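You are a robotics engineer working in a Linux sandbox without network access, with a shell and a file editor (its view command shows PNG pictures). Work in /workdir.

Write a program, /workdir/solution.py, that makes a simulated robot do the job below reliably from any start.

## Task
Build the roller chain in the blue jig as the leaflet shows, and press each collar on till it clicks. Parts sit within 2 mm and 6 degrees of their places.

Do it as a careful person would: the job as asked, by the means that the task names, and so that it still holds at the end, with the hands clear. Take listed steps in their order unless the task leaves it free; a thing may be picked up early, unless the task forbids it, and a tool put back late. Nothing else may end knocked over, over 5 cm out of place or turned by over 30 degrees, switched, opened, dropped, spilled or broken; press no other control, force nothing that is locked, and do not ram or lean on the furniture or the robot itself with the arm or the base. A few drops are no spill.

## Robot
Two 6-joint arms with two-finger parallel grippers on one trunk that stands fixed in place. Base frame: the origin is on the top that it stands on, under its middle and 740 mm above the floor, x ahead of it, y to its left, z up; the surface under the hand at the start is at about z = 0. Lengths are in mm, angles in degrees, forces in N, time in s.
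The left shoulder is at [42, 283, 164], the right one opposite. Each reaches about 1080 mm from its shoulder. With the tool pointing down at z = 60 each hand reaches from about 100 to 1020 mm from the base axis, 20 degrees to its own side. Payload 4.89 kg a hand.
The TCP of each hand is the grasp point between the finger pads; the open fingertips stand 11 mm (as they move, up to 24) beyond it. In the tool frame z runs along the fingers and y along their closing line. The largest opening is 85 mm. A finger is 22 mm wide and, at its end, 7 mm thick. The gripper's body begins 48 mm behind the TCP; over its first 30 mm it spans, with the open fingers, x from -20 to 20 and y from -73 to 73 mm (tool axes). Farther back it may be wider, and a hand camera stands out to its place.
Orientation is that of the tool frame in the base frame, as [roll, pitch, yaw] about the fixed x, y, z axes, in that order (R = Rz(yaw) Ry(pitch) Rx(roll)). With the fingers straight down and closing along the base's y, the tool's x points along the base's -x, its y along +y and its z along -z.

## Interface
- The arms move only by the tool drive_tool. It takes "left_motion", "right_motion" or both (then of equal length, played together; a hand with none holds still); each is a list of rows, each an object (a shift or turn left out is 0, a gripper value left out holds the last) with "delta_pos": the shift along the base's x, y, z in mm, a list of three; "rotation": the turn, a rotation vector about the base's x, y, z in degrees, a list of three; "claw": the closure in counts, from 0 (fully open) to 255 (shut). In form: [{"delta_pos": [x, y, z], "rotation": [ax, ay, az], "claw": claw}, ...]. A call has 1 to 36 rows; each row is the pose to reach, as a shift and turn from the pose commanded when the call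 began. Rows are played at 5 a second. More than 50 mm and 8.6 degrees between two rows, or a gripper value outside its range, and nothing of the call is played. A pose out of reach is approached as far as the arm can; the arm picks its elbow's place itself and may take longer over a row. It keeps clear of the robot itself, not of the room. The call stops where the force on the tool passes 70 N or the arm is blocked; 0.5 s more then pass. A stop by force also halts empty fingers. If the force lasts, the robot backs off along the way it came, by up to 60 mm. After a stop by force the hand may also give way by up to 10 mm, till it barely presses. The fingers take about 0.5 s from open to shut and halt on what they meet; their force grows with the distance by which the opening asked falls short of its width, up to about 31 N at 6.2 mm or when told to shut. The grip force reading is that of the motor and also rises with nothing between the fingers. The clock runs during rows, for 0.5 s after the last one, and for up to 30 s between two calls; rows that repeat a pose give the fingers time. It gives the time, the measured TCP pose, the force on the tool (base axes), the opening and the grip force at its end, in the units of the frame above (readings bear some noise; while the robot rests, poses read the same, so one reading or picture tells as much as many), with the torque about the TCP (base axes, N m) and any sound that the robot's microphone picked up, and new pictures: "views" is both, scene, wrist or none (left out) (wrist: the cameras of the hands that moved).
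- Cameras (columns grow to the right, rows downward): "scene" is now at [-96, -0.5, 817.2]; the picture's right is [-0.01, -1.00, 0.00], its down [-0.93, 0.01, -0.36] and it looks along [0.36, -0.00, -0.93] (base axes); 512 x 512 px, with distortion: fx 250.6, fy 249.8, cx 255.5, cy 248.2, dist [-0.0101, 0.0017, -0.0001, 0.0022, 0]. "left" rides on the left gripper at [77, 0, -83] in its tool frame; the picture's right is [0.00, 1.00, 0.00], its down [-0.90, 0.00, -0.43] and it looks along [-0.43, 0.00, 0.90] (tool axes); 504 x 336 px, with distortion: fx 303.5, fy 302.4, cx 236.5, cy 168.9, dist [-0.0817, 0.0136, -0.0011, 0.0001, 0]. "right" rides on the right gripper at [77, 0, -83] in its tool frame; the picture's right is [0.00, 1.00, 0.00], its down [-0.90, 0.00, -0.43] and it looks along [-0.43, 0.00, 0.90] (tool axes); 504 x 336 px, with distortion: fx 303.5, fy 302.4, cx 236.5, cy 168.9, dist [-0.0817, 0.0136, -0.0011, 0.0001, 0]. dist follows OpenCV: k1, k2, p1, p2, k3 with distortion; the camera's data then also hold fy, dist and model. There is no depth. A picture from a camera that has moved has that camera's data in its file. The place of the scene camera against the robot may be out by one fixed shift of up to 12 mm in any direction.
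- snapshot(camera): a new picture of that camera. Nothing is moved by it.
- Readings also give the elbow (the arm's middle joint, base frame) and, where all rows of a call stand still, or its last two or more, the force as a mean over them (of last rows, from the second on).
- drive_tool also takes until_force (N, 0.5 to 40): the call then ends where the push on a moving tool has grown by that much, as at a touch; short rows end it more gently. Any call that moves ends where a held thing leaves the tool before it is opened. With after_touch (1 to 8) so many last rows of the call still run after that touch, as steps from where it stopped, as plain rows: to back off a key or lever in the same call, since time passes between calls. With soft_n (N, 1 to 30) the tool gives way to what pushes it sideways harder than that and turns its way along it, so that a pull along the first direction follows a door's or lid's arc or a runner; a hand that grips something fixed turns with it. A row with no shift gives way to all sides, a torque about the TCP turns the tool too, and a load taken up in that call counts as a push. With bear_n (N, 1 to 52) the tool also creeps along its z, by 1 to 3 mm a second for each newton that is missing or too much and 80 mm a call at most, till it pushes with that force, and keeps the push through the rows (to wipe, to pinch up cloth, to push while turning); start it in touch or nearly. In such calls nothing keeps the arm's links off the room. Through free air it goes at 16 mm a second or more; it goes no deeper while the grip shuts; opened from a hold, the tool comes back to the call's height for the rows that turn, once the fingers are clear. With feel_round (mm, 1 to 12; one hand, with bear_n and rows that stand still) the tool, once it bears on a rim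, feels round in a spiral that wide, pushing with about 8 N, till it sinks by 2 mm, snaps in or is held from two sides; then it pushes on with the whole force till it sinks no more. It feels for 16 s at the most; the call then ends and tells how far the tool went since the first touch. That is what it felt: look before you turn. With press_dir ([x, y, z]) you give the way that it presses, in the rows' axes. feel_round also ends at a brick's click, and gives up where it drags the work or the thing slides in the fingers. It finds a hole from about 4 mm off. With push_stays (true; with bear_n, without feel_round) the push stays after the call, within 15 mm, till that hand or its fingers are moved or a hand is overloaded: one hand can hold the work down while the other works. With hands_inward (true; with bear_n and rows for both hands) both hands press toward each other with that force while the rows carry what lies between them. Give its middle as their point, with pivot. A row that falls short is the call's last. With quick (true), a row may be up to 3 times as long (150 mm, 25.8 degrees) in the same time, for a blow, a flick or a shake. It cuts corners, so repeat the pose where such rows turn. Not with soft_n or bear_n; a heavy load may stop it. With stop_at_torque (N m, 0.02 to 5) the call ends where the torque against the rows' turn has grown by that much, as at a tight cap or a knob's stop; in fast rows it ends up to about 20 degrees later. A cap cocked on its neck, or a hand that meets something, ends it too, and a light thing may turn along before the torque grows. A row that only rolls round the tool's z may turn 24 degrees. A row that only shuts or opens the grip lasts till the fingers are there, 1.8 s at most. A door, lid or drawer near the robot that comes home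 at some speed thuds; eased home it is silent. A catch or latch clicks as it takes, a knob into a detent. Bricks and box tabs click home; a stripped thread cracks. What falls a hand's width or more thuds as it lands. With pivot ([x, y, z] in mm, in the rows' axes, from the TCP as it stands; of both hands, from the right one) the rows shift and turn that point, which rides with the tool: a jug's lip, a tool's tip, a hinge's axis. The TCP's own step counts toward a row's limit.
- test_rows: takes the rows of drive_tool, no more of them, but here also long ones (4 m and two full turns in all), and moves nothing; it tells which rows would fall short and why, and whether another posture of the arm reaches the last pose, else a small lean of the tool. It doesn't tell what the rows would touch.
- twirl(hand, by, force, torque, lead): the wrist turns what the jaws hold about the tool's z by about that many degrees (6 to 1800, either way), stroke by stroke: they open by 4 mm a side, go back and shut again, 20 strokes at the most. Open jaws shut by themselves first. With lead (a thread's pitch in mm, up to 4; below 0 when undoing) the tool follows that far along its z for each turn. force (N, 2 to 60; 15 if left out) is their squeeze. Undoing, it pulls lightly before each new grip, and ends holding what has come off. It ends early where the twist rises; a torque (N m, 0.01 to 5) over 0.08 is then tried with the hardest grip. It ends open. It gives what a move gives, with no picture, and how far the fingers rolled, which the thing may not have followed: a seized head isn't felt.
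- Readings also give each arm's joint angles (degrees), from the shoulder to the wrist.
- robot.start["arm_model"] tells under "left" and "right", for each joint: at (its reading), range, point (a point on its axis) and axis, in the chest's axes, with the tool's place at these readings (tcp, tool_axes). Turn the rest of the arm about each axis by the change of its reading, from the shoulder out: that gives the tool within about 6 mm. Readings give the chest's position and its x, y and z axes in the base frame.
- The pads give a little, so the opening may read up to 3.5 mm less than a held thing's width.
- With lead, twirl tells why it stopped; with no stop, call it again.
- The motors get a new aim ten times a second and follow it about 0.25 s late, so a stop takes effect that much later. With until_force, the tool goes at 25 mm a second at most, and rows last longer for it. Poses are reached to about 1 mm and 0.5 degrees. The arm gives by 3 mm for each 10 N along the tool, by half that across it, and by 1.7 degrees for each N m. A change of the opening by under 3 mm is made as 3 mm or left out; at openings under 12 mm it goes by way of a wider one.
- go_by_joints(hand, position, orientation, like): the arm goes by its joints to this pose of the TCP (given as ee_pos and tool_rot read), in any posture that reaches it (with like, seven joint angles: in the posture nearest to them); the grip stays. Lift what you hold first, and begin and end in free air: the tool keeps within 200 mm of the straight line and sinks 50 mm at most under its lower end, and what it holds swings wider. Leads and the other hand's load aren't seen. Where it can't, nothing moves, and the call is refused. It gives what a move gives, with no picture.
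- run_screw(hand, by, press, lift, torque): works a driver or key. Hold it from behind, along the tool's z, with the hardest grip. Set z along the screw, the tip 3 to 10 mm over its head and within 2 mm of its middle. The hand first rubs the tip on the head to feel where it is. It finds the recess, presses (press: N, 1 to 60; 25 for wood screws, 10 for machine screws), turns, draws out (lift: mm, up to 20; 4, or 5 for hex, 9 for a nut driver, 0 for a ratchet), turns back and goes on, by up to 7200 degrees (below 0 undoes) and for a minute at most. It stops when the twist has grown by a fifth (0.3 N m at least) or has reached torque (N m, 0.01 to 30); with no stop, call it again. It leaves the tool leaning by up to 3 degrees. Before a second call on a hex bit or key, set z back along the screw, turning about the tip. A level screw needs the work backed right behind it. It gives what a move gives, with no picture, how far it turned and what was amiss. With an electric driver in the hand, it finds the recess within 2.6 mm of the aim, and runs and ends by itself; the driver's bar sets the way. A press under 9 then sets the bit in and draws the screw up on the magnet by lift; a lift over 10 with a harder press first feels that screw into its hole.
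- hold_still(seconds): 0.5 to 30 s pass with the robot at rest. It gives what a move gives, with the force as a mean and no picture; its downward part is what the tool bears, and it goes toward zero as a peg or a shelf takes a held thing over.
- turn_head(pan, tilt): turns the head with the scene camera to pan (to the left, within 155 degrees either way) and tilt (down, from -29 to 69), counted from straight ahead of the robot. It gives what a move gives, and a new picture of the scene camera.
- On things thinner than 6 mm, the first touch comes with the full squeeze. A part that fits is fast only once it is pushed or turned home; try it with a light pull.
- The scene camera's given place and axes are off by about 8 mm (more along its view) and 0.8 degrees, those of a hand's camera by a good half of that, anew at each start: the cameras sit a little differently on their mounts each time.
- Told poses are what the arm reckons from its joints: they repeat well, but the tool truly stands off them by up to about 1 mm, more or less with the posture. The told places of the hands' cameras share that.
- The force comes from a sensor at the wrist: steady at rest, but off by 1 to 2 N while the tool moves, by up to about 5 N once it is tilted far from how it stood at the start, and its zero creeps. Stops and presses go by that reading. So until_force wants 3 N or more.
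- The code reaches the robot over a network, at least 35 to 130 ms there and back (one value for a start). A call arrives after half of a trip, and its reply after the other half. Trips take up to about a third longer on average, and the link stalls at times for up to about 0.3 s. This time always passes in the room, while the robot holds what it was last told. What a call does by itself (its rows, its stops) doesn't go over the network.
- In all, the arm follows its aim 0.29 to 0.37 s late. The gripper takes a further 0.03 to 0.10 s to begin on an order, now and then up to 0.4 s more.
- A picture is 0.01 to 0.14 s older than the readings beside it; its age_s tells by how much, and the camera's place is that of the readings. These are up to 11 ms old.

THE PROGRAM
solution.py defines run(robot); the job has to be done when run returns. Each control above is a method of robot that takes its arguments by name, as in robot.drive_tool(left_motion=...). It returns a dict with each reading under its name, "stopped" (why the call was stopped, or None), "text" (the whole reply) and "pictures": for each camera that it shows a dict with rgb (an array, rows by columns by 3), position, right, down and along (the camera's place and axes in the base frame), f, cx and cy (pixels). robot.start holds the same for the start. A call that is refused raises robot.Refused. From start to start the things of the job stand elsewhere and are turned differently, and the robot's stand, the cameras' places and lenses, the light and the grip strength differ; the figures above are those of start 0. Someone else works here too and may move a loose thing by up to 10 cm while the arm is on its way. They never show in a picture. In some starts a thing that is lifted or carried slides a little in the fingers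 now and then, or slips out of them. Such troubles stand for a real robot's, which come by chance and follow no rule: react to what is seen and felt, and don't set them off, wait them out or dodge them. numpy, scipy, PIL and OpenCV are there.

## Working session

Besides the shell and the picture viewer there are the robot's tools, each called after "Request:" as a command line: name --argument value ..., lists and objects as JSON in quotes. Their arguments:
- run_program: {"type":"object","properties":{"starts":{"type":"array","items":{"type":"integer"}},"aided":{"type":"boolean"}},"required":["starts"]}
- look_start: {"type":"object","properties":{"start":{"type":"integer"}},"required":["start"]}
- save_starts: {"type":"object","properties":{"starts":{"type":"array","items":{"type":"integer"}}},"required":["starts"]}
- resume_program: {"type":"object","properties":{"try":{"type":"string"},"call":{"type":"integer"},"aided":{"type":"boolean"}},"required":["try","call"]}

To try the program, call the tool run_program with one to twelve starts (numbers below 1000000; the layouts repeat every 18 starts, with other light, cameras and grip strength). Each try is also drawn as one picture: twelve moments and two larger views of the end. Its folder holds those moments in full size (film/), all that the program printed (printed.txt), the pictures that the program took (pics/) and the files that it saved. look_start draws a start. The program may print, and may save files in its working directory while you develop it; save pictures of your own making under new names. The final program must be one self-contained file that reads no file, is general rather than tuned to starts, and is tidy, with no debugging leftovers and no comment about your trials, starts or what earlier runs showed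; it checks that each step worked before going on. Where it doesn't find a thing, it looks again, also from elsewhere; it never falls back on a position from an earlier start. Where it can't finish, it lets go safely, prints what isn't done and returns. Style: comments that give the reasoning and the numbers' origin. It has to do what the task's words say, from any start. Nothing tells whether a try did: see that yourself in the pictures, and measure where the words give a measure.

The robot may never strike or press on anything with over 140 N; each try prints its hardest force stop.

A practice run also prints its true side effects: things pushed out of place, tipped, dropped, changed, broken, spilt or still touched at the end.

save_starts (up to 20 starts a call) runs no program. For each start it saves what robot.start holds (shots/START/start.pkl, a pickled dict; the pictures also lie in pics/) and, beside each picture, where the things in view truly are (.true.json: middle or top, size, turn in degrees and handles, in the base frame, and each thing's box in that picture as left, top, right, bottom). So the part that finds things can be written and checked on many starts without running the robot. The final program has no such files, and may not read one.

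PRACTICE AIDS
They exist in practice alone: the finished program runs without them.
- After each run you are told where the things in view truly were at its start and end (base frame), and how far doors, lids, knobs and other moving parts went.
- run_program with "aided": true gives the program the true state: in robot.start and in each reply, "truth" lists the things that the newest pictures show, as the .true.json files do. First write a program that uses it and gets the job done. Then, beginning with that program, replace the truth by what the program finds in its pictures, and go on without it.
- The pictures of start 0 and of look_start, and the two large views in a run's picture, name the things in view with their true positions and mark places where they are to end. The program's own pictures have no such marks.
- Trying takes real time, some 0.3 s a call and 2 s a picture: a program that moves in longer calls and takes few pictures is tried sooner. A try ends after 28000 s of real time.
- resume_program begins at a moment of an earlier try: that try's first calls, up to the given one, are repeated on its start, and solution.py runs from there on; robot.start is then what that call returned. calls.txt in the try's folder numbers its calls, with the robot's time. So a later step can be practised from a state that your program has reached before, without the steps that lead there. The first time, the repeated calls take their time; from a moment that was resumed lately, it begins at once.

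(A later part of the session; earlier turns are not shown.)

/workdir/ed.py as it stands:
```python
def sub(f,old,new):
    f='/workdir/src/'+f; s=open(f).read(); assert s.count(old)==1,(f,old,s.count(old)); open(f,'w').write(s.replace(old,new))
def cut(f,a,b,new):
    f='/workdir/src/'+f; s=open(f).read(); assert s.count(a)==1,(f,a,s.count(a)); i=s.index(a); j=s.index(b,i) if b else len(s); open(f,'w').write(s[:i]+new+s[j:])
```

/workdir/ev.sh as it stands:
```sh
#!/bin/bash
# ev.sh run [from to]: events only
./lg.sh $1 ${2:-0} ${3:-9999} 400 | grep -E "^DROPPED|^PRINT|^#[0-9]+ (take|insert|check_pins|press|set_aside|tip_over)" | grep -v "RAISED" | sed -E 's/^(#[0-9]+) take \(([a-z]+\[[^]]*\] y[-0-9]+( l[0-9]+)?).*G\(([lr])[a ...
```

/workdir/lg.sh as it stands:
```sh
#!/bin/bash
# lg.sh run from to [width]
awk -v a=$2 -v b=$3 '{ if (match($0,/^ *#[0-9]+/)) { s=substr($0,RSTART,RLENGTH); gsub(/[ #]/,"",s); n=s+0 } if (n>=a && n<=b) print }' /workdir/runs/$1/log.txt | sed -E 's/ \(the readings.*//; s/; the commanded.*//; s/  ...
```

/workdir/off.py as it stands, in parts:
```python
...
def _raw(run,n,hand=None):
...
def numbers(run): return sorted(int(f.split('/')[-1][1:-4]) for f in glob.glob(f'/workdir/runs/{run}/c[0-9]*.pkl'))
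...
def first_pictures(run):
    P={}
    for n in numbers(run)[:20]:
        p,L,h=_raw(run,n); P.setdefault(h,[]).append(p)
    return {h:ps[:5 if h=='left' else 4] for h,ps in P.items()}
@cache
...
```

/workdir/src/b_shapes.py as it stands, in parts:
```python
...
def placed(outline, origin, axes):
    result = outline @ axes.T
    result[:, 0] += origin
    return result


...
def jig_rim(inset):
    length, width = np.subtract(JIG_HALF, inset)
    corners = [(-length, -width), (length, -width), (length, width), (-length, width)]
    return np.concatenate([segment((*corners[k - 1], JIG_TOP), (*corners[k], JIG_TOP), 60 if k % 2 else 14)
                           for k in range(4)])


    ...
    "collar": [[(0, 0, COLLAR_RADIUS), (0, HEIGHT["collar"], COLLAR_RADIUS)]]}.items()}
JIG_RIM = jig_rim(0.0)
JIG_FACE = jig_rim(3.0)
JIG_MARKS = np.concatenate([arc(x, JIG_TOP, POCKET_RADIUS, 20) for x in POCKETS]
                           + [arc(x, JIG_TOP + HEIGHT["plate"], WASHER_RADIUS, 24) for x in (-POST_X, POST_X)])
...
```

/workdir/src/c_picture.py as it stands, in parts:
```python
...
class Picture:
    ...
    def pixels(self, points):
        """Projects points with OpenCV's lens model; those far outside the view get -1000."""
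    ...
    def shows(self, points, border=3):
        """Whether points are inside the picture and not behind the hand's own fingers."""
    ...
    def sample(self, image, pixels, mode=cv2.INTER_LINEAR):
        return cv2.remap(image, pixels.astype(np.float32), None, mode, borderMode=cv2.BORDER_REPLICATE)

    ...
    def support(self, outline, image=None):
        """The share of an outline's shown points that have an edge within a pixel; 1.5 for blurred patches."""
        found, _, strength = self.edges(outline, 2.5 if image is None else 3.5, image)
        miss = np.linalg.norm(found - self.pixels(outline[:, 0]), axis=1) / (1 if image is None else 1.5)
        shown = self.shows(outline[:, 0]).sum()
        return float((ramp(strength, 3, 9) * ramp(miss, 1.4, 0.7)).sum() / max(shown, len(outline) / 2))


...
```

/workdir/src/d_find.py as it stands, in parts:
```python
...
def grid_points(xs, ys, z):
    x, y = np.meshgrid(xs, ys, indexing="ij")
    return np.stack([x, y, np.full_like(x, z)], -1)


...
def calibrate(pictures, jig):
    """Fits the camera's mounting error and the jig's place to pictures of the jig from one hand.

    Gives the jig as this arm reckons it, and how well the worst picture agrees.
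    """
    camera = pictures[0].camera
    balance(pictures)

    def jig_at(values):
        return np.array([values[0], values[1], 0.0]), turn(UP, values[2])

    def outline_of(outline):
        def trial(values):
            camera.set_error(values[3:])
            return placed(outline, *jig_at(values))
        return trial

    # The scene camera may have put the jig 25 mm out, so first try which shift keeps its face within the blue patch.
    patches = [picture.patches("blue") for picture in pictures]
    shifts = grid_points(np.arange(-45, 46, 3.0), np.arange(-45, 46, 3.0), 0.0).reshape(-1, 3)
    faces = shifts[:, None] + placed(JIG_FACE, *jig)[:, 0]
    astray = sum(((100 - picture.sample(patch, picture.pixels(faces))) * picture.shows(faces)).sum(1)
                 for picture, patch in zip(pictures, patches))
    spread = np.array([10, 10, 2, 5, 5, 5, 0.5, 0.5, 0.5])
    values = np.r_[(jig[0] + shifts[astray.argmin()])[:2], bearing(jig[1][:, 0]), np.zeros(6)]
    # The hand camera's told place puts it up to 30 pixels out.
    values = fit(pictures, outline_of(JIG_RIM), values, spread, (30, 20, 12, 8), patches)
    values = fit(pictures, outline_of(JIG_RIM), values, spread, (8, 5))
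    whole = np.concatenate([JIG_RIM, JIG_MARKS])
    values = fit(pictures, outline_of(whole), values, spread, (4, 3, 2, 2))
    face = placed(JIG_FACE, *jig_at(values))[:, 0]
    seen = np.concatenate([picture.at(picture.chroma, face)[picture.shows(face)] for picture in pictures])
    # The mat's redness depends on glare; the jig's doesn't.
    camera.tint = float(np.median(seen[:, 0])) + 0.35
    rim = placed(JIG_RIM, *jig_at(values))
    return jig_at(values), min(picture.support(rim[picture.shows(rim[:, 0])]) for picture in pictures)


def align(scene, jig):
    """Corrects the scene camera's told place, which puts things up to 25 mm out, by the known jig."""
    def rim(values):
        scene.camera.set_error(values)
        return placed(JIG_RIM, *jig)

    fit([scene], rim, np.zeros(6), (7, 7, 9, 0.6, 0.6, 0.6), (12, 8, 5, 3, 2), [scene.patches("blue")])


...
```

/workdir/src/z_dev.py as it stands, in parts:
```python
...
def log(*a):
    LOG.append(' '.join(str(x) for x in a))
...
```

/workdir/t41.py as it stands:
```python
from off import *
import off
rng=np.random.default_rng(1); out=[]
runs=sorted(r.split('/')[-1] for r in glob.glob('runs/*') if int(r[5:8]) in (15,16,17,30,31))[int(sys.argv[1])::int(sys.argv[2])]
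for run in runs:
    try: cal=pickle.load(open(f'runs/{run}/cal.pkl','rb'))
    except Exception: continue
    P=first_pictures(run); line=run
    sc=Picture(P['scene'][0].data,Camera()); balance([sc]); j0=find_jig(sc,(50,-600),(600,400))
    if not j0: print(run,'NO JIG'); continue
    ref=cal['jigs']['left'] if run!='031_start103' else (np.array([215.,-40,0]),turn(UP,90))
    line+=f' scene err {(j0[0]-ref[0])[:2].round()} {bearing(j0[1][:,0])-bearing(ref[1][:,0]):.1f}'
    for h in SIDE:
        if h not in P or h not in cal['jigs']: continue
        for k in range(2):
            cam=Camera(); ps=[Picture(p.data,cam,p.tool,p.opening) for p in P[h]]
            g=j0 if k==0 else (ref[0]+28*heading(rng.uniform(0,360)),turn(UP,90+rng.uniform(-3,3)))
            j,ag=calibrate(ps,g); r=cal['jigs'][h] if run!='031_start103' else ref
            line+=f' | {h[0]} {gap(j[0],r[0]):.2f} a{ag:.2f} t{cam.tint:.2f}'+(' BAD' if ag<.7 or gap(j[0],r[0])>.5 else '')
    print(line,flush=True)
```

```bash
cd /workdir; cat > e.py <<'E'
from ed import *
sub('d_find.py','''    shifts = grid_points(np.arange(-45, 46, 3.0), np.arange(-45, 46, 3.0), 0.0).reshape(-1, 3)
    faces = shifts[:, None] + placed(JIG_FACE, *jig)[:, 0]
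    astray = sum(((100 - picture.sample(patch, picture.pixels(faces))) * picture.shows(faces)).sum(1)
                 for picture, patch in zip(pictures, patches))
''','''    shifts = grid_points(np.arange(-36, 37, 3.0), np.arange(-36, 37, 3.0), 0.0).reshape(-1, 3)
    inside, outside = (shifts[:, None] + placed(jig_rim(inset), *jig)[:, 0] for inset in (6, -8))
    match = sum(np.average(picture.sample(patch, picture.pixels(inside)) - picture.sample(patch, picture.pixels(outside)),
                           axis=1, weights=picture.shows(inside) * picture.shows(outside) + 1e-6)
                for picture, patch in zip(pictures, patches))
''')
sub('d_find.py','shifts[astray.argmin()]','shifts[match.argmax()]')
sub('d_find.py','so first try which shift keeps its face within the blue patch.','so first try at which shift it is blue within and not without.')
sub('d_find.py','placed(JIG_FACE, *jig_at(values))','placed(jig_rim(8), *jig_at(values))')
sub('b_shapes.py','''JIG_RIM = jig_rim(0.0)
JIG_FACE = jig_rim(3.0)
''','''JIG_RIM = jig_rim(0)
''')
E
python3 e.py; python3 - <<'E'
s=open('/workdir/off.py').read()
s=s.replace("""    for n in numbers(run)[:20]:
        p,L,h=_raw(run,n); P.setdefault(h,[]).append(p)
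    return {h:ps[:5 if h=='left' else 4] for h,ps in P.items()}""","""    last=[int(l.split()[0][1:]) for l in open(f'/workdir/runs/{run}/log.txt') if ' calibrate ' in l]
    for n in numbers(run)[:30]:
        if last and n>last[-1]: break
        p,L,h=_raw(run,n); P.setdefault(h,[]).append(p)
    return {h:ps[:5] for h,ps in P.items()}""")
open('/workdir/off.py','w').write(s)
s=open('/workdir/t41.py').read()
s=s.replace("    P=first_pictures(run)","    if 'left' not in cal['jigs']: continue\n    P=first_pictures(run)").replace("f' | {h[0]} {gap","f' | {h[0]}{len(ps)} {gap").replace("t{cam.tint:.2f}","c{np.linalg.norm(cam.shift):.0f}")
open('/workdir/t41.py','w').write(s)
E
(python3 t41.py 0 2 > o1.txt 2>&1 &  python3 t41.py 1 2 > o2.txt 2>&1; wait); cat o1.txt o2.txt | cut -c1-170 | grep -c .;  cat o1.txt o2.txt | cut -c1-170 | grep -E "BAD|NO|Error|103"; head -12 o1.txt
```

```text
46
015_start45 scene err [-3.  3.] 1.1 | r5 0.00 a0.97 c7 | r5 39.65 a0.85 c7 BAD | l5 0.00 a0.93 c11 | l5 0.01 a0.93 c11
031_start103 scene err [-25.   3.] 0.0 | l5 0.27 a0.96 c8 | l5 0.27 a0.96 c8
015_start36 scene err [ 4. -8.] 0.0 | r5 0.00 a0.99 c8 | r5 0.00 a0.99 c8 | l5 0.00 a1.00 c8 | l5 0.01 a1.00 c8
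015_start40 scene err [-15. -10.] 0.9 | r5 0.01 a0.98 c5 | r5 0.01 a0.98 c5 | l5 0.00 a0.99 c15 | l5 0.00 a0.99 c15
015_start45 scene err [-3.  3.] 1.1 | r5 0.00 a0.97 c7 | r5 39.65 a0.85 c7 BAD | l5 0.00 a0.93 c11 | l5 0.01 a0.93 c11
015_start48 scene err [-1. 17.] 0.3 | r5 0.00 a0.96 c6 | r5 0.00 a0.96 c6 | l5 0.00 a0.96 c2 | l5 0.00 a0.96 c2
015_start51 scene err [-7. 14.] 0.1 | r5 0.00 a0.97 c6 | r5 0.00 a0.97 c6 | l5 0.00 a0.98 c2 | l5 0.01 a0.98 c2
017_start55 scene err [ 8. -3.] 0.1 | r5 0.01 a0.94 c3 | r5 0.00 a0.94 c3 | l5 0.00 a0.94 c4 | l5 0.00 a0.94 c4
017_start57 scene err [  8. -12.] -0.1 | r5 0.00 a0.97 c8 | r5 0.00 a0.97 c8 | l5 0.00 a0.97 c10 | l5 0.01 a0.97 c10
017_start59 scene err [ 2. -1.] -0.0 | r5 0.00 a0.98 c3 | r5 0.00 a0.98 c3 | l5 0.00 a0.99 c9 | l5 0.00 a0.99 c9
017_start61 scene err [ -9. -10.] -0.1 | r5 0.00 a0.99 c4 | r5 0.00 a0.99 c4 | l5 0.00 a0.99 c11 | l5 0.00 a0.99 c11
017_start65 scene err [-9. -2.] 0.0 | r5 0.00 a0.96 c5 | r5 0.00 a0.96 c5 | l5 0.00 a0.95 c11 | l5 0.00 a0.95 c11
017_start71 scene err [-8.  2.] 0.5 | r5 0.00 a0.93 c4 | r5 0.00 a0.93 c4 | l5 0.00 a0.92 c10 | l5 0.00 a0.92 c10
030_start73 scene err [3. 3.] 0.1 | r5 0.00 a0.99 c7 | r5 0.00 a0.99 c7 | l5 0.00 a0.93 c5 | l5 0.00 a0.94 c5
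```

```bash
cd /workdir; cat > e.py <<'E'
from ed import *
cut('d_find.py','    rim = placed(JIG_RIM, *jig_at(values))','def align','''    # The rim alone would agree with a jig that is shifted along itself, so the marks have to agree too.
    rim, marks = ([picture.support(outline[picture.shows(outline[:, 0])]) for picture in pictures]
                  for outline in (placed(JIG_RIM, *jig_at(values)), placed(JIG_MARKS, *jig_at(values))))
    return jig_at(values), min(*rim, np.median(marks))


''')
sub('d_find.py','and how well the worst picture agrees.','and how well the pictures agree.')
E
python3 e.py; sed -i 's/for k in range(2)/for k in range(int(os.environ.get("K",2)))/' t41.py
(python3 t41.py 0 2 > o1.txt 2>&1 &  python3 t41.py 1 2 > o2.txt 2>&1; wait); cat o1.txt o2.txt | cut -c1-170 | grep -E "BAD|NO|Error|103"; cat o1.txt o2.txt | grep -oE " a[01]\.[0-9]+" | sort | uniq -c | head -12
```

```text
015_start45 scene err [-3.  3.] 1.1 | r5 0.00 a0.92 c7 | r5 39.65 a0.16 c7 BAD | l5 0.00 a0.91 c11 | l5 0.01 a0.91 c11
031_start103 scene err [-25.   3.] 0.0 | l5 0.27 a0.93 c8 | l5 0.27 a0.92 c8
      1  a0.16
      1  a0.84
      1  a0.85
      2  a0.86
      3  a0.88
      1  a0.89
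      4  a0.90
     16  a0.91
     26  a0.92
     25  a0.93
     21  a0.94
     25  a0.95
```

```bash
cd /workdir; for F in "r=1.4,b=0.75" "b=1.4,r=0.8" "e=0.55,n=4" "e=1.5" "s=1.1,n=5" "g=1.25"; do (K=1 FAULT=$F python3 t41.py 0 6 > o1.txt 2>&1 &  K=1 FAULT=$F python3 t41.py 3 6 > o2.txt 2>&1; wait); echo "== $F: $(cat o1.txt o2.txt | grep -oE ' a[01]\.[0-9]+' | sort | head -3 | tr '\n' ' ')"; cat o1.txt o2.txt | cut -c1-170 | grep -E "BAD|NO|Error"; done
```

```text
== r=1.4,b=0.75:  a0.91  a0.92  a0.92 
== b=1.4,r=0.8:  a0.91  a0.91  a0.92 
== e=0.55,n=4:  a0.89  a0.91  a0.91 
== e=1.5:  a0.91  a0.92  a0.92 
== s=1.1,n=5:  a0.90  a0.91  a0.91 
== g=1.25:  a0.91  a0.92  a0.92 
```

```bash
cd /workdir; ./ev.sh 031_start85 | grep -B2 -A3 '!' | cut -c1-150; echo; ./ev.sh 031_start94 | grep -B2 -A2 '!' | cut -c1-150; echo;  ./ev.sh 031_start101 | grep -B2 -A2 '!' | cut -c1-150; echo;  ./ev.sh 031_start100 | grep -B2 -A2 '!' | cut -c1-150
```

```text
#211 IN collar 25
#214 press
  ! the collar had to be pushed free.
  ! the collar isn't where it was.
#231 take collar[303.7, 234.9, 8.5] y0 l 210, 0 o27.0 c80 rough
#235 set_aside
#240 take collar[372.4, 219.5, 4.5] y0 l 210, 0 o27.0 c0 E

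#70 IN pin 75
#75 take plate[289.6, -293.2, 18.2] y-92 r 268.2, -0 o31 c5 E
  ! the part slipped out of the fingers.
#84 take plate[290.1, -293.4, 18.2] y85 r 85.3, -0 o31 c4 E
#90 IN plate -50
#99 take plate[245.5, -292, 18.2] y88 l 88.3, -0 o31 c0 E
  ! the part slipped out of the fingers.
#104 check_pins
#109 take plate[202.1, -289.3, 18.2] y88 l 88, -0 o31 c0 E
--
#149 IN link 100
#155 take plate[245.3, -292.4, 18.2] y89 l 269, -0 o31 c0 E
  ! the plate isn't on its seat.
#160 check_pins
#165 take plate[204.8, -163.7, 2.2] y-69 l 20.6, 0 o85 c103 rough
--
#180 IN plate -50
#185 take plate[157.6, -288, 18.2] y-92 l -91.7, -0 o31 c72 E
  ! the part slipped out of the fingers.
#188 check_pins
#193 take plate[165.3, -243.6, 15.8] y-73 l12 l -72.2, -12.5 o31 c80 rough
--
#247 IN collar 25
#250 press
  ! the fingers closed to 0 mm, not 17.
  ! the collar isn't where it was.
#265 take collar[118.3, -77.9, 8.5] y0 l 255, 0 o27.0 c0 E
#271 IN collar 75

#165 take link[44.4, -131.8, 10.2] y-142 l 37.9, 5 o31 c16 E
#171 IN link 0
  ! the fingers closed to 0 mm, not 24.
  ! the link isn't where it was.
#187 take link[220.2, -302.5, 10.2] y-88 l 1.8, -0 o85 c57 rough
#191 set_aside
--
#216 IN plate -50
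#221 take plate[243.8, -560.6, 18.2] y-71 r -70.9, 5 o33.0 c115 rough
  ! the part slipped out of the fingers.
#229 take plate[389.5, -385.7, 2.2] y-75 r -74.8, -0 o31 c0 E
#235 IN plate 50

#142 IN link 100
#147 take plate[266.9, -415.6, 18.1] y-75 l 285.1, 0 o31 c0 E
  ! the plate isn't on its seat.
#157 take plate[307.7, -236.2, 2.1] y-89 l 180.6, -0 o85 c30 rough
#161 set_aside
```

```bash
cd /workdir && ls && wc -l src/*.py && cat mk.sh && ./mk.sh 0 && wc -l solution.py
```

```text
__pycache__
b0.txt
b1.pkl
b1.txt
cal1.py
cal_left.npy
cal_right.npy
cands.pkl
collect2.py
data.py
e.py
ed.py
ev.sh
exp1.py
exp2.py
exp3.py
lg.sh
lib0.py
lib1.py
meas.py
mech.py
mk.sh
mont.py
o1.txt
o2.txt
off.py
pics
pv.py
res.py
runs
shots
sits.pkl
sm.sh
solution.py
src
src_bak1
src_bak2
src_bak3
src_bak4
src_bak5
start0
stats.pkl
survey.pkl
t.py
t10.py
t11.py
t12.py
t13.py
t14.py
t15.py
t16.py
t17.py
t18.py
t19.py
t2.py
t20.py
t21.py
t22.py
t23.py
t24.py
t25.py
t26.py
t27.py
t28.py
t29.py
t3.py
t30.py
t31.py
t32.py
t33.py
t34.py
t35.py
t36.py
t37.py
t38.py
t39.py
t4.py
t40.py
t41.py
t5.py
t6.py
t7.py
t8.py
t9.py
v
    68 src/a_head.py
   145 src/b_shapes.py
   236 src/c_picture.py
    68 src/collect.py
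   269 src/d_find.py
   118 src/e_arm.py
   210 src/f_bench.py
   184 src/g_motion.py
   157 src/h_grasp.py
   501 src/i_job.py
    84 src/z_dev.py
  2040 total
#!/bin/bash
# mk.sh [final | drop probability]
cd /workdir
if [ "$1" = final ]; then cat $(ls src/[a-y]_*.py) > solution.py; else cat src/[a-z]_*.py > solution.py; echo "DROP = ${1:-0.0}" >> solution.py; fi
python3 -m py_compile solution.py && wc -l solution.py
1973 solution.py
1973 solution.py
```

```bash
cd /workdir && cat src/a_head.py src/b_shapes.py src/c_picture.py
```

```text
"""Builds the roller chain of the leaflet in the blue jig.

The leaflet's steps: four pins head down into the pockets, two outer plates over pins 1-2 and 3-4,
three roller links (post to pin 1, pins 2-3, pin 4 to post), two more outer plates, four collars.

The holes forgive about 2 mm, while a hand camera's told place is 5 mm out. So each hand first
calibrates its camera on the jig. Parts are then found by their flat top faces (their sides only
mirror the mat), measured again close up, measured in the fingers, set down by feel and checked.
Lengths are in mm, angles in degrees, forces in N.
"""
import math
from collections import Counter
from contextlib import suppress
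from copy import copy
from dataclasses import dataclass, replace
from functools import cache, cached_property
from itertools import combinations, pairwise, product

import cv2
import numpy as np
from scipy import ndimage
from scipy.linalg import null_space
from scipy.sparse.csgraph import dijkstra
from scipy.spatial.transform import Rotation

# Sizes, measured with the calibrated hand cameras; the pitch is on the jig's label.
PITCH = 50.0
JIG_HALF = (160.2, 26.0)
JIG_TOP = 14.0
POCKET_RADIUS, POCKET_FLOOR = 7.55, 10.2
POST_X, WASHER_RADIUS, POST_TOP = 125.0, 10.0, 32.4
HEAD_RADIUS, HEAD_TOP, SHANK_RADIUS, TIP_RADIUS = 7.0, 3.6, 4.0, 2.6
EYE_RADIUS, HOLE_RADIUS, WAIST = 12.0, 4.55, 8.65
LENGTH = PITCH + 2 * EYE_RADIUS
COLLAR_RADIUS, BORE_RADIUS = 8.5, 4.4
HEIGHT = {"pin": 44.3, "plate": 4.3, "link": 20.3, "collar": 9.0}
ROUND = ("pin", "collar")
REST_TOP, BOARD_TOP, FENCE_TOP = 16.0, 12.0, 42.0
POCKETS = (-75.0, -25.0, 25.0, 75.0)

UP = np.array([0.0, 0.0, 1.0])


def turn(axis, degrees):
    return Rotation.from_rotvec(np.radians(degrees) * np.asarray(axis, float)).as_matrix()


def heading(degrees):
    return np.array([math.cos(math.radians(degrees)), math.sin(math.radians(degrees)), 0.0])


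def bearing(vector):
    return math.degrees(math.atan2(vector[1], vector[0]))


def wrap(angle, period=360.0):
    return (angle + period / 2) % period - period / 2


def ramp(values, zero, one):
    return np.clip((values - zero) / (one - zero), 0.0, 1.0)


def gap(a, b):
    """Distance between two places, seen from above."""
    return math.hypot(a[0] - b[0], a[1] - b[1])


# ---------------------------------------------------------------------------------------------
# Shapes. An outline is an array of edge points, each with its tangent: shape (n, 2, 3).
# ---------------------------------------------------------------------------------------------

def arc(x, z, radius, count, start=0.0, span=360.0):
    angles = np.radians(start + span * (np.arange(count) + 0.5) / count)
    cos, sin, flat = np.cos(angles), np.sin(angles), np.zeros(count)
    return np.stack([np.c_[x + radius * cos, radius * sin, flat + z], np.c_[-sin, cos, flat]], axis=1)


def segment(a, b, count):
    a, b = np.array(a, float), np.array(b, float)
    points = a + (b - a) * (np.arange(count)[:, None] + 0.5) / count
    return np.stack([points, np.tile((b - a) / np.linalg.norm(b - a), (count, 1))], axis=1)


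def placed(outline, origin, axes):
    result = outline @ axes.T
    result[:, 0] += origin
    return result


def plate_contour():
    """Round an outer plate or a roller link, anticlockwise: two eyes, and a waist that bows in by 1.8 mm."""
    x = np.linspace(18, -18, 11)
    bow = 1.8 / 18 ** 2
    waist = np.stack([np.c_[x, WAIST + bow * x * x, 0 * x], np.c_[0 * x - 1, -2 * bow * x, 0 * x]], axis=1)
    half = np.concatenate([arc(PITCH / 2, 0, EYE_RADIUS, 20, -100, 200), waist])
    return np.concatenate([half, half * (-1, -1, 1)])


def raised(outline, z):
    return placed(outline, z * UP, np.eye(3))


def jig_rim(inset):
    length, width = np.subtract(JIG_HALF, inset)
    corners = [(-length, -width), (length, -width), (length, width), (-length, width)]
    return np.concatenate([segment((*corners[k - 1], JIG_TOP), (*corners[k], JIG_TOP), 60 if k % 2 else 14)
                           for k in range(4)])


# A part's frame has its origin in the middle of its underside, z up and x along its length.
CONTOUR = {"plate": plate_contour(), "link": plate_contour(), "collar": arc(0, 0, COLLAR_RADIUS, 32)}
HOLES = {kind: [arc(x, 0, HOLE_RADIUS, 12) for x in (-PITCH / 2, PITCH / 2)] for kind in ("plate", "link")}
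HOLES["collar"] = [arc(0, 0, BORE_RADIUS, 12)]
OUTLINE = {kind: raised(np.concatenate([CONTOUR[kind], *HOLES[kind]]), HEIGHT[kind]) for kind in CONTOUR}
OUTLINE["pin"] = np.concatenate([arc(0, HEAD_TOP, HEAD_RADIUS, 28), arc(0, HEIGHT["pin"], TIP_RADIUS, 16)])
# Points on a part's upper face, clear of its edges, and the colour that they show.
FACE = {"pin": arc(0, HEAD_TOP, 5.6, 24)[:, 0], "collar": arc(0, HEIGHT["collar"], 6.5, 24)[:, 0],
        **{kind: np.linspace((-15, 0, HEIGHT[kind]), (15, 0, HEIGHT[kind]), 12) for kind in ("plate", "link")}}
COLOUR = {kind: "brass" if kind == "collar" else "grey" for kind in HEIGHT}
# Rims, as x, z and radius, whose hulls make up the whole part.
PIECES = {kind: [np.concatenate([arc(*rim, 24)[:, 0] for rim in piece]) for piece in pieces] for kind, pieces in {
    "pin": [[(0, 0, HEAD_RADIUS), (0, HEAD_TOP, HEAD_RADIUS)],
            [(0, HEAD_TOP, SHANK_RADIUS), (0, 41, SHANK_RADIUS), (0, HEIGHT["pin"], TIP_RADIUS)]],
    "plate": [product((-PITCH / 2, PITCH / 2), (0, HEIGHT["plate"]), [EYE_RADIUS])],
    "link": [product((-PITCH / 2, PITCH / 2), (0, HEIGHT["link"]), [EYE_RADIUS])],
    "collar": [[(0, 0, COLLAR_RADIUS), (0, HEIGHT["collar"], COLLAR_RADIUS)]]}.items()}
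JIG_RIM = jig_rim(0)
JIG_MARKS = np.concatenate([arc(x, JIG_TOP, POCKET_RADIUS, 20) for x in POCKETS]
                           + [arc(x, JIG_TOP + HEIGHT["plate"], WASHER_RADIUS, 24) for x in (-POST_X, POST_X)])
# The bar, then its washers, posts and bolts.
JIG_SOLIDS = [JIG_RIM] + [arc(side * x, z, radius, 12) for side in (1, -1) for x, z, radius in (
    (POST_X, JIG_TOP + HEIGHT["plate"], WASHER_RADIUS), (POST_X, POST_TOP, SHANK_RADIUS), (150, 18.0, 6.5))]


@dataclass(eq=False)
class Part:
    kind: str
    origin: np.ndarray
    axes: np.ndarray
    score: float = 1.0

    @property
    def middle(self):
        return self.origin + self.axes[:, 2] * HEIGHT[self.kind] / 2

    @property
    def lean(self):
        return math.degrees(math.atan2(gap(self.axes[:, 2], UP), self.axes[2, 2]))

    @property
    def lying(self):
        return self.lean > 50

    @property
    def top(self):
        return self.origin + self.axes[:, 2] * HEIGHT[self.kind]

    @property
    def body(self):
        """Points whose hull is the part."""
        return self.origin + np.concatenate(PIECES[self.kind]) @ self.axes.T

    @property
    def floor(self):
        return float(self.body[:, 2].min())

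    def meets(self, points, margin):
        """Whether any of the points is within that margin of the box round the part."""
        local, body = (points - self.origin) @ self.axes, np.concatenate(PIECES[self.kind])
        return bool(((local > body.min(0) - margin) & (local < body.max(0) + margin)).all(1).any())

    def moved(self, shift, rotation=(0, 0, 0)):
        """The part shifted, and turned about its middle by a rotation vector."""
        axes = turn(rotation, 1.0) @ self.axes
        return replace(self, origin=self.middle + shift - axes[:, 2] * HEIGHT[self.kind] / 2, axes=axes)

    def out_of(self, origin, axes):
        """The part, given in a frame, in that frame's parent."""
        return replace(self, origin=origin + axes @ self.origin, axes=axes @ self.axes)

    def into(self, origin, axes):
        return replace(self, origin=(self.origin - origin) @ axes, axes=axes.T @ self.axes)


def resting(kind, place, yaw=0.0, lying=False):
    """A part at rest with its middle over a place on its floor. A lying pin slopes from head to tip."""
    slope = math.degrees(math.atan((HEAD_RADIUS - SHANK_RADIUS) / (41 - HEAD_TOP))) if kind == "pin" else 0
    part = Part(kind, np.zeros(3), turn(UP, yaw) @ turn((1, 0, 0), 90 + slope if lying else 0))
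    return part.moved(place - np.r_[part.middle[:2], part.floor])


def settled(part):
    """The part as it comes to rest when it is let go just over the mat."""
    yaw = bearing(part.axes[:, 2]) + 90 if part.lying else bearing(part.axes[:, 0])
    return resting(part.kind, part.middle * (1, 1, 0), yaw, part.lying)


def tip_reach(opening):
    """How far the fingertips stand beyond the TCP; found by touching the bench at these openings."""
    return float(np.interp(opening, (18, 32, 52, 68, 85), (24.3, 23.3, 20.5, 16.6, 10.8)))


def finger_boxes(opening):
    """Boxes round one finger in the tool frame, as (half width in x, y from, y to, z from, z to).

    They are the pad, its carrier and the linkage, which reaches the told 73 mm when open.
    """
    tip, inner = tip_reach(opening), opening / 2
    return [(11, inner, inner + 7.5, tip - 38, tip), (11, inner + 5, inner + 15, tip - 38, tip - 6),
            (16, inner + 3, inner + 33, tip - 60, tip - 37), (20, inner + 3, 73, -80, tip - 56)]


# ---------------------------------------------------------------------------------------------
# Pictures, and fitting outlines to their edges
# ---------------------------------------------------------------------------------------------

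# Where a hand camera is told to sit in the tool frame, and its right, down and along there.
CAMERA_PLACE = np.array([77.0, 0.0, -83.0])
CAMERA_AXES = np.array([[0.0, 1.0, 0.0], [-0.9026, 0.0, -0.4305], [-0.4305, 0.0, 0.9026]])


def chroma_of(rgb):
    """Log ratios red/green and blue/green, which don't depend on how bright the light is."""
    logs = np.log(rgb + 6)
    return logs[..., ::2] - logs[..., 1:2]


class Camera:
    """What is learnt of a camera: its mounting error, its channels' gains and its remaining tint to red."""

    def __init__(self):
        self.shift, self.rotation, self.gains, self.tint = np.zeros(3), np.eye(3), np.ones(3, np.float32), 0.0

    def set_error(self, error):
        self.shift, self.rotation = np.array(error[:3]), turn(error[3:], 1.0)


class Picture:
    def __init__(self, data, camera, tool=None, opening=85.0):
        """tool is the (place, axes) of the hand that carries the camera, if one does."""
        self.data, self.camera, self.tool, self.opening = data, camera, tool, opening
        self.told_axes = np.array([data["right"], data["down"], data["along"]], float)
        self.raw = cv2.GaussianBlur(data["rgb"].astype(np.float32), (0, 0), 0.6)

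    @property
    def eye(self):
        return self.data["position"] + self.camera.shift @ self.told_axes

    @property
    def axes(self):
        return self.camera.rotation @ self.told_axes

    def foreseen(self, tool, opening):
        """The same hand camera at another (place, axes) of its hand, to tell what it would show."""
        view = copy(self)
        view.data = {**self.data, "position": tool[0] + tool[1] @ CAMERA_PLACE}
        view.told_axes, view.tool, view.opening = CAMERA_AXES @ tool[1].T, tool, opening
        return view

    def pixels(self, points):
        """Projects points with OpenCV's lens model; those far outside the view get -1000."""
        local = (points - self.eye) @ self.axes.T
        depth = np.maximum(local[..., 2], 1e-3)
        x, y = local[..., 0] / depth, local[..., 1] / depth
        k1, k2, p1, p2, k3 = self.data["dist"]
        r2 = x * x + y * y
        radial = 1 + r2 * (k1 + r2 * (k2 + r2 * k3))
        column = self.data["f"] * (x * radial + 2 * p1 * x * y + p2 * (r2 + 2 * x * x)) + self.data["cx"]
        row = self.data["fy"] * (y * radial + p1 * (r2 + 2 * y * y) + 2 * p2 * x * y) + self.data["cy"]
        return np.where(r2[..., None] < 4, np.stack([column, row], -1), -1000.0)

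    def shows(self, points, border=3):
        """Whether points are inside the picture and not behind the hand's own fingers."""
        pixels = self.pixels(points)
        rows, columns = self.raw.shape[:2]
        shown = ((pixels >= border) & (pixels < (columns - border, rows - border))).all(-1)
        if self.tool is not None:
            place, axes = self.tool
            eye, rays = (self.eye - place) @ axes, (points - self.eye) @ axes + 1e-9
            for half, y0, y1, z0, z1 in finger_boxes(self.opening):
                for side in (1, -1):
                    a = ((-half, side * y0, z0) - eye) / rays
                    b = ((half, side * y1, z1) - eye) / rays
                    enters, leaves = np.minimum(a, b).max(-1), np.maximum(a, b).min(-1)
                    shown &= (enters > leaves) | (enters > 0.99)
        return shown

    def sample(self, image, pixels, mode=cv2.INTER_LINEAR):
        return cv2.remap(image, pixels.astype(np.float32), None, mode, borderMode=cv2.BORDER_REPLICATE)

    def at(self, image, points):
        return self.sample(image, self.pixels(points)[None])[0]

    @cached_property
    def clipped(self):
        return ramp(self.raw, 225, 250)

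    @cached_property
    def smooth(self):
        """The picture in balance. A clipped channel is raised to the brightest one, so that white stays white."""
        balanced = self.raw * self.camera.gains
        return balanced + self.clipped * (balanced.max(2, keepdims=True) - balanced)

    @cached_property
    def chroma(self):
        return chroma_of(self.smooth)

    @cached_property
    def mat_brightness(self):
        return float(np.average(self.smooth[..., 1], weights=self.colour("mat") + 1e-6))

    def colour(self, name):
        """How much each pixel, from 0 to 1, has that colour.

        Measured chromas: mat (-0.69, -0.2), up to (-0.35, -0.15) in glare; jig (-0.35, 0.31);
        steel and white things (0, -0.05); wood (0.23, -0.39); brass (0.2, -0.75); fence (0.5, -0.1).
        """
        red, blue = self.chroma[..., 0] - self.camera.tint, self.chroma[..., 1]
        if name == "mat":
            return ramp(red, -0.2, -0.32) * ramp(blue, 0.06, -0.02) * ramp(blue, -0.55, -0.4)
        if name == "blue":
            return ramp(blue, 0.08, 0.2) * ramp(red, -0.05, -0.15)
        if name == "grey":
            return ramp(red, -0.42, -0.14) * ramp(red, 0.2, 0.1) * ramp(blue, 0.2, 0.1) * ramp(blue, -0.32, -0.2)
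        if name == "brass":
            # Where it glints, the red and green channels clip and the blue ratio shrinks.
            blue = blue - 0.3 * self.clipped[..., 0] * (1 - self.clipped[..., 2])
            return ramp(blue, -0.42, -0.6) * ramp(red, -0.2, -0.02) * ramp(self.smooth[..., 0], 28, 48)
        if name == "wood":
            return ramp(red, 0.08, 0.16) * ramp(blue, -0.18, -0.28) * ramp(blue, -0.65, -0.55)
        return ramp(red, 0.22, 0.32) * ramp(blue, -0.28, -0.2)

    def patches(self, name):
        """A colour as a picture whose edges can be fitted."""
        return cv2.GaussianBlur(100 * self.colour(name), (0, 0), 0.8)

    def edges(self, outline, reach, image=None):
        """Looks across an outline, up to reach pixels, for the strongest change of colour.

        Gives the edge pixels, the outline's normals there and the edges' strengths (0 if unseen).
        """
        image = self.smooth if image is None else image
        pixels = self.pixels(outline[:, 0])
        along = self.pixels(outline[:, 0] + 0.1 * outline[:, 1]) - pixels
        along /= np.linalg.norm(along, axis=1, keepdims=True) + 1e-9
        normals = along[:, ::-1] * (1, -1)
        steps = np.arange(-reach - 0.5, reach + 0.51, 0.25)
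        line = pixels[:, None] + normals[:, None] * steps[None, :, None]
        profile = sum(self.sample(image, line + k * along[:, None], cv2.INTER_CUBIC) for k in (-0.7, 0, 0.7)) / 3
        slope = np.linalg.norm(np.atleast_3d(profile[:, 4:] - profile[:, :-4]), axis=2)
        before, here, after, steps = slope[:, :-2], slope[:, 1:-1], slope[:, 2:], steps[3:-3]
        peaks = np.where((here >= before) & (here > after), here, 0)
        best = np.arange(len(outline)), np.argmax(peaks * np.exp(-0.7 * (steps / reach) ** 2), axis=1)
        curve = np.minimum(before[best] - 2 * here[best] + after[best], -1e-6)
        offsets = steps[best[1]] + 0.25 * np.clip(0.5 * (before[best] - after[best]) / curve, -1, 1)
        return pixels + normals * offsets[:, None], normals, peaks[best] * self.shows(outline[:, 0])

    def support(self, outline, image=None):
        """The share of an outline's shown points that have an edge within a pixel; 1.5 for blurred patches."""
        found, _, strength = self.edges(outline, 2.5 if image is None else 3.5, image)
        miss = np.linalg.norm(found - self.pixels(outline[:, 0]), axis=1) / (1 if image is None else 1.5)
        shown = self.shows(outline[:, 0]).sum()
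        return float((ramp(strength, 3, 9) * ramp(miss, 1.4, 0.7)).sum() / max(shown, len(outline) / 2))


def fit(pictures, outline_of, start, spread, reaches, images=None):
    """Moves the parameters of outline_of(parameters) until it lies on the pictures' edges.

    spread says how far each parameter may be expected to stray from its start. Edges are sought
    anew in each round, with shorter reach; the Cauchy loss disregards those of other things.
    """
    start = np.array(start, float)
    values = start.copy()
    for reach in reaches:
        outline = outline_of(values)
        found = [picture.edges(outline, reach, image)
                 for picture, image in zip(pictures, images or [None] * len(pictures))]
        weights = [ramp(strength, 3, 12) for _, _, strength in found]
        scale = max(0.4, reach / 5)
        for _ in range(4):
            def misses(trial):
                points = outline_of(trial)[:, 0]
                return np.concatenate([((picture.pixels(points) - pixels) * normals).sum(1)
                                       for picture, (pixels, normals, _) in zip(pictures, found)])
            miss = misses(values)
            slopes = np.stack([(misses(values + 0.01 * step) - miss) / 0.01 for step in np.eye(len(values))], 1)
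            weight = np.concatenate(weights) / (scale ** 2 + miss ** 2)
            prior = 1 / np.square(spread)
            values -= np.linalg.solve(slopes.T @ (slopes * weight[:, None]) + np.diag(prior),
                                      slopes.T @ (weight * miss) + prior * (values - start))
    outline_of(values)
    return values


def fit_part(pictures, part, spread, reaches=(3, 2, 1.5), axes=np.eye(3)):
    """The part where the pictures show it; spread is for its shift and its turn along axes."""
    def trial(values):
        return part.moved(axes @ values[:3], axes @ values[3:])

    def outline_of(values):
        moved = trial(values)
        return placed(outline, moved.origin, moved.axes)

    def hues(picture):
        """A round side shows stripes of light that are stronger than its edges, but all of one hue."""
        patches = picture.patches(COLOUR[part.kind])
        return patches if part.kind in ROUND else np.dstack([picture.smooth, patches])

    images = [hues(picture) if part.lying else None for picture in pictures]
    outline = seen_outline(pictures[-1], part)
    found = trial(fit(pictures, outline_of, np.zeros(6), np.maximum(spread, 1e-3), reaches, images))
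    found.score = min(picture.support(placed(seen_outline(picture, found), found.origin, found.axes), image)
                      for picture, image in zip(pictures, images))
    return found


def seen_outline(picture, part):
    """The edges to look for, in the part's frame: those of its top face, unless it lies on its side."""
    eye = (picture.eye - part.origin) @ part.axes
    if part.kind == "pin":
        return pin_outline(eye, part.lying)
    if not part.lying:
        return OUTLINE[part.kind]
    # The faces now stand upright and mirror the mat, which leaves the near half of the curved side.
    contour, height, thick = CONTOUR[part.kind], HEIGHT[part.kind], HEIGHT["plate"]
    near = contour[(np.cross(contour[:, 1], UP) * (eye - contour[:, 0])).sum(1) > 0.1 * np.linalg.norm(eye)]
    across = contour[:, 0] @ np.cross(UP, eye)
    ends = [segment(end, end + height * UP, 6) for end in contour[[across.argmin(), across.argmax()], 0]]
    window = [raised(near[abs(near[:, 0, 0]) < 14], z) for z in (thick, height - thick) if part.kind == "link"]
    return np.concatenate([near, raised(near, height), *ends, *window])


def pin_outline(eye, lying):
    """A lying pin shows its silhouette, a standing one its tip and what the shank leaves of its head."""
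    def shadow(points):
        rays = points - eye
        return (rays @ null_space(eye[None]) * (eye @ eye) / (rays @ eye)[:, None]).astype(np.float32)

    hulls = [piece[cv2.convexHull(shadow(piece), returnPoints=False)[:, 0]] for piece in PIECES["pin"]]
    outline = OUTLINE["pin"]
    if lying:
        outline = np.concatenate([segment(a, b, math.ceil(np.linalg.norm(b - a) / 2))
                                  for hull in hulls for a, b in zip(hull, np.roll(hull, 1, axis=0))])
    depths = np.array([[cv2.pointPolygonTest(flat, point, True) for point in shadow(outline[:, 0]).tolist()]
                       for flat in map(shadow, hulls)])
    return outline[depths.max(0) < 0.3 if lying else (outline[:, 0, 2] > HEAD_TOP) | (depths[1] < -0.6)]
```

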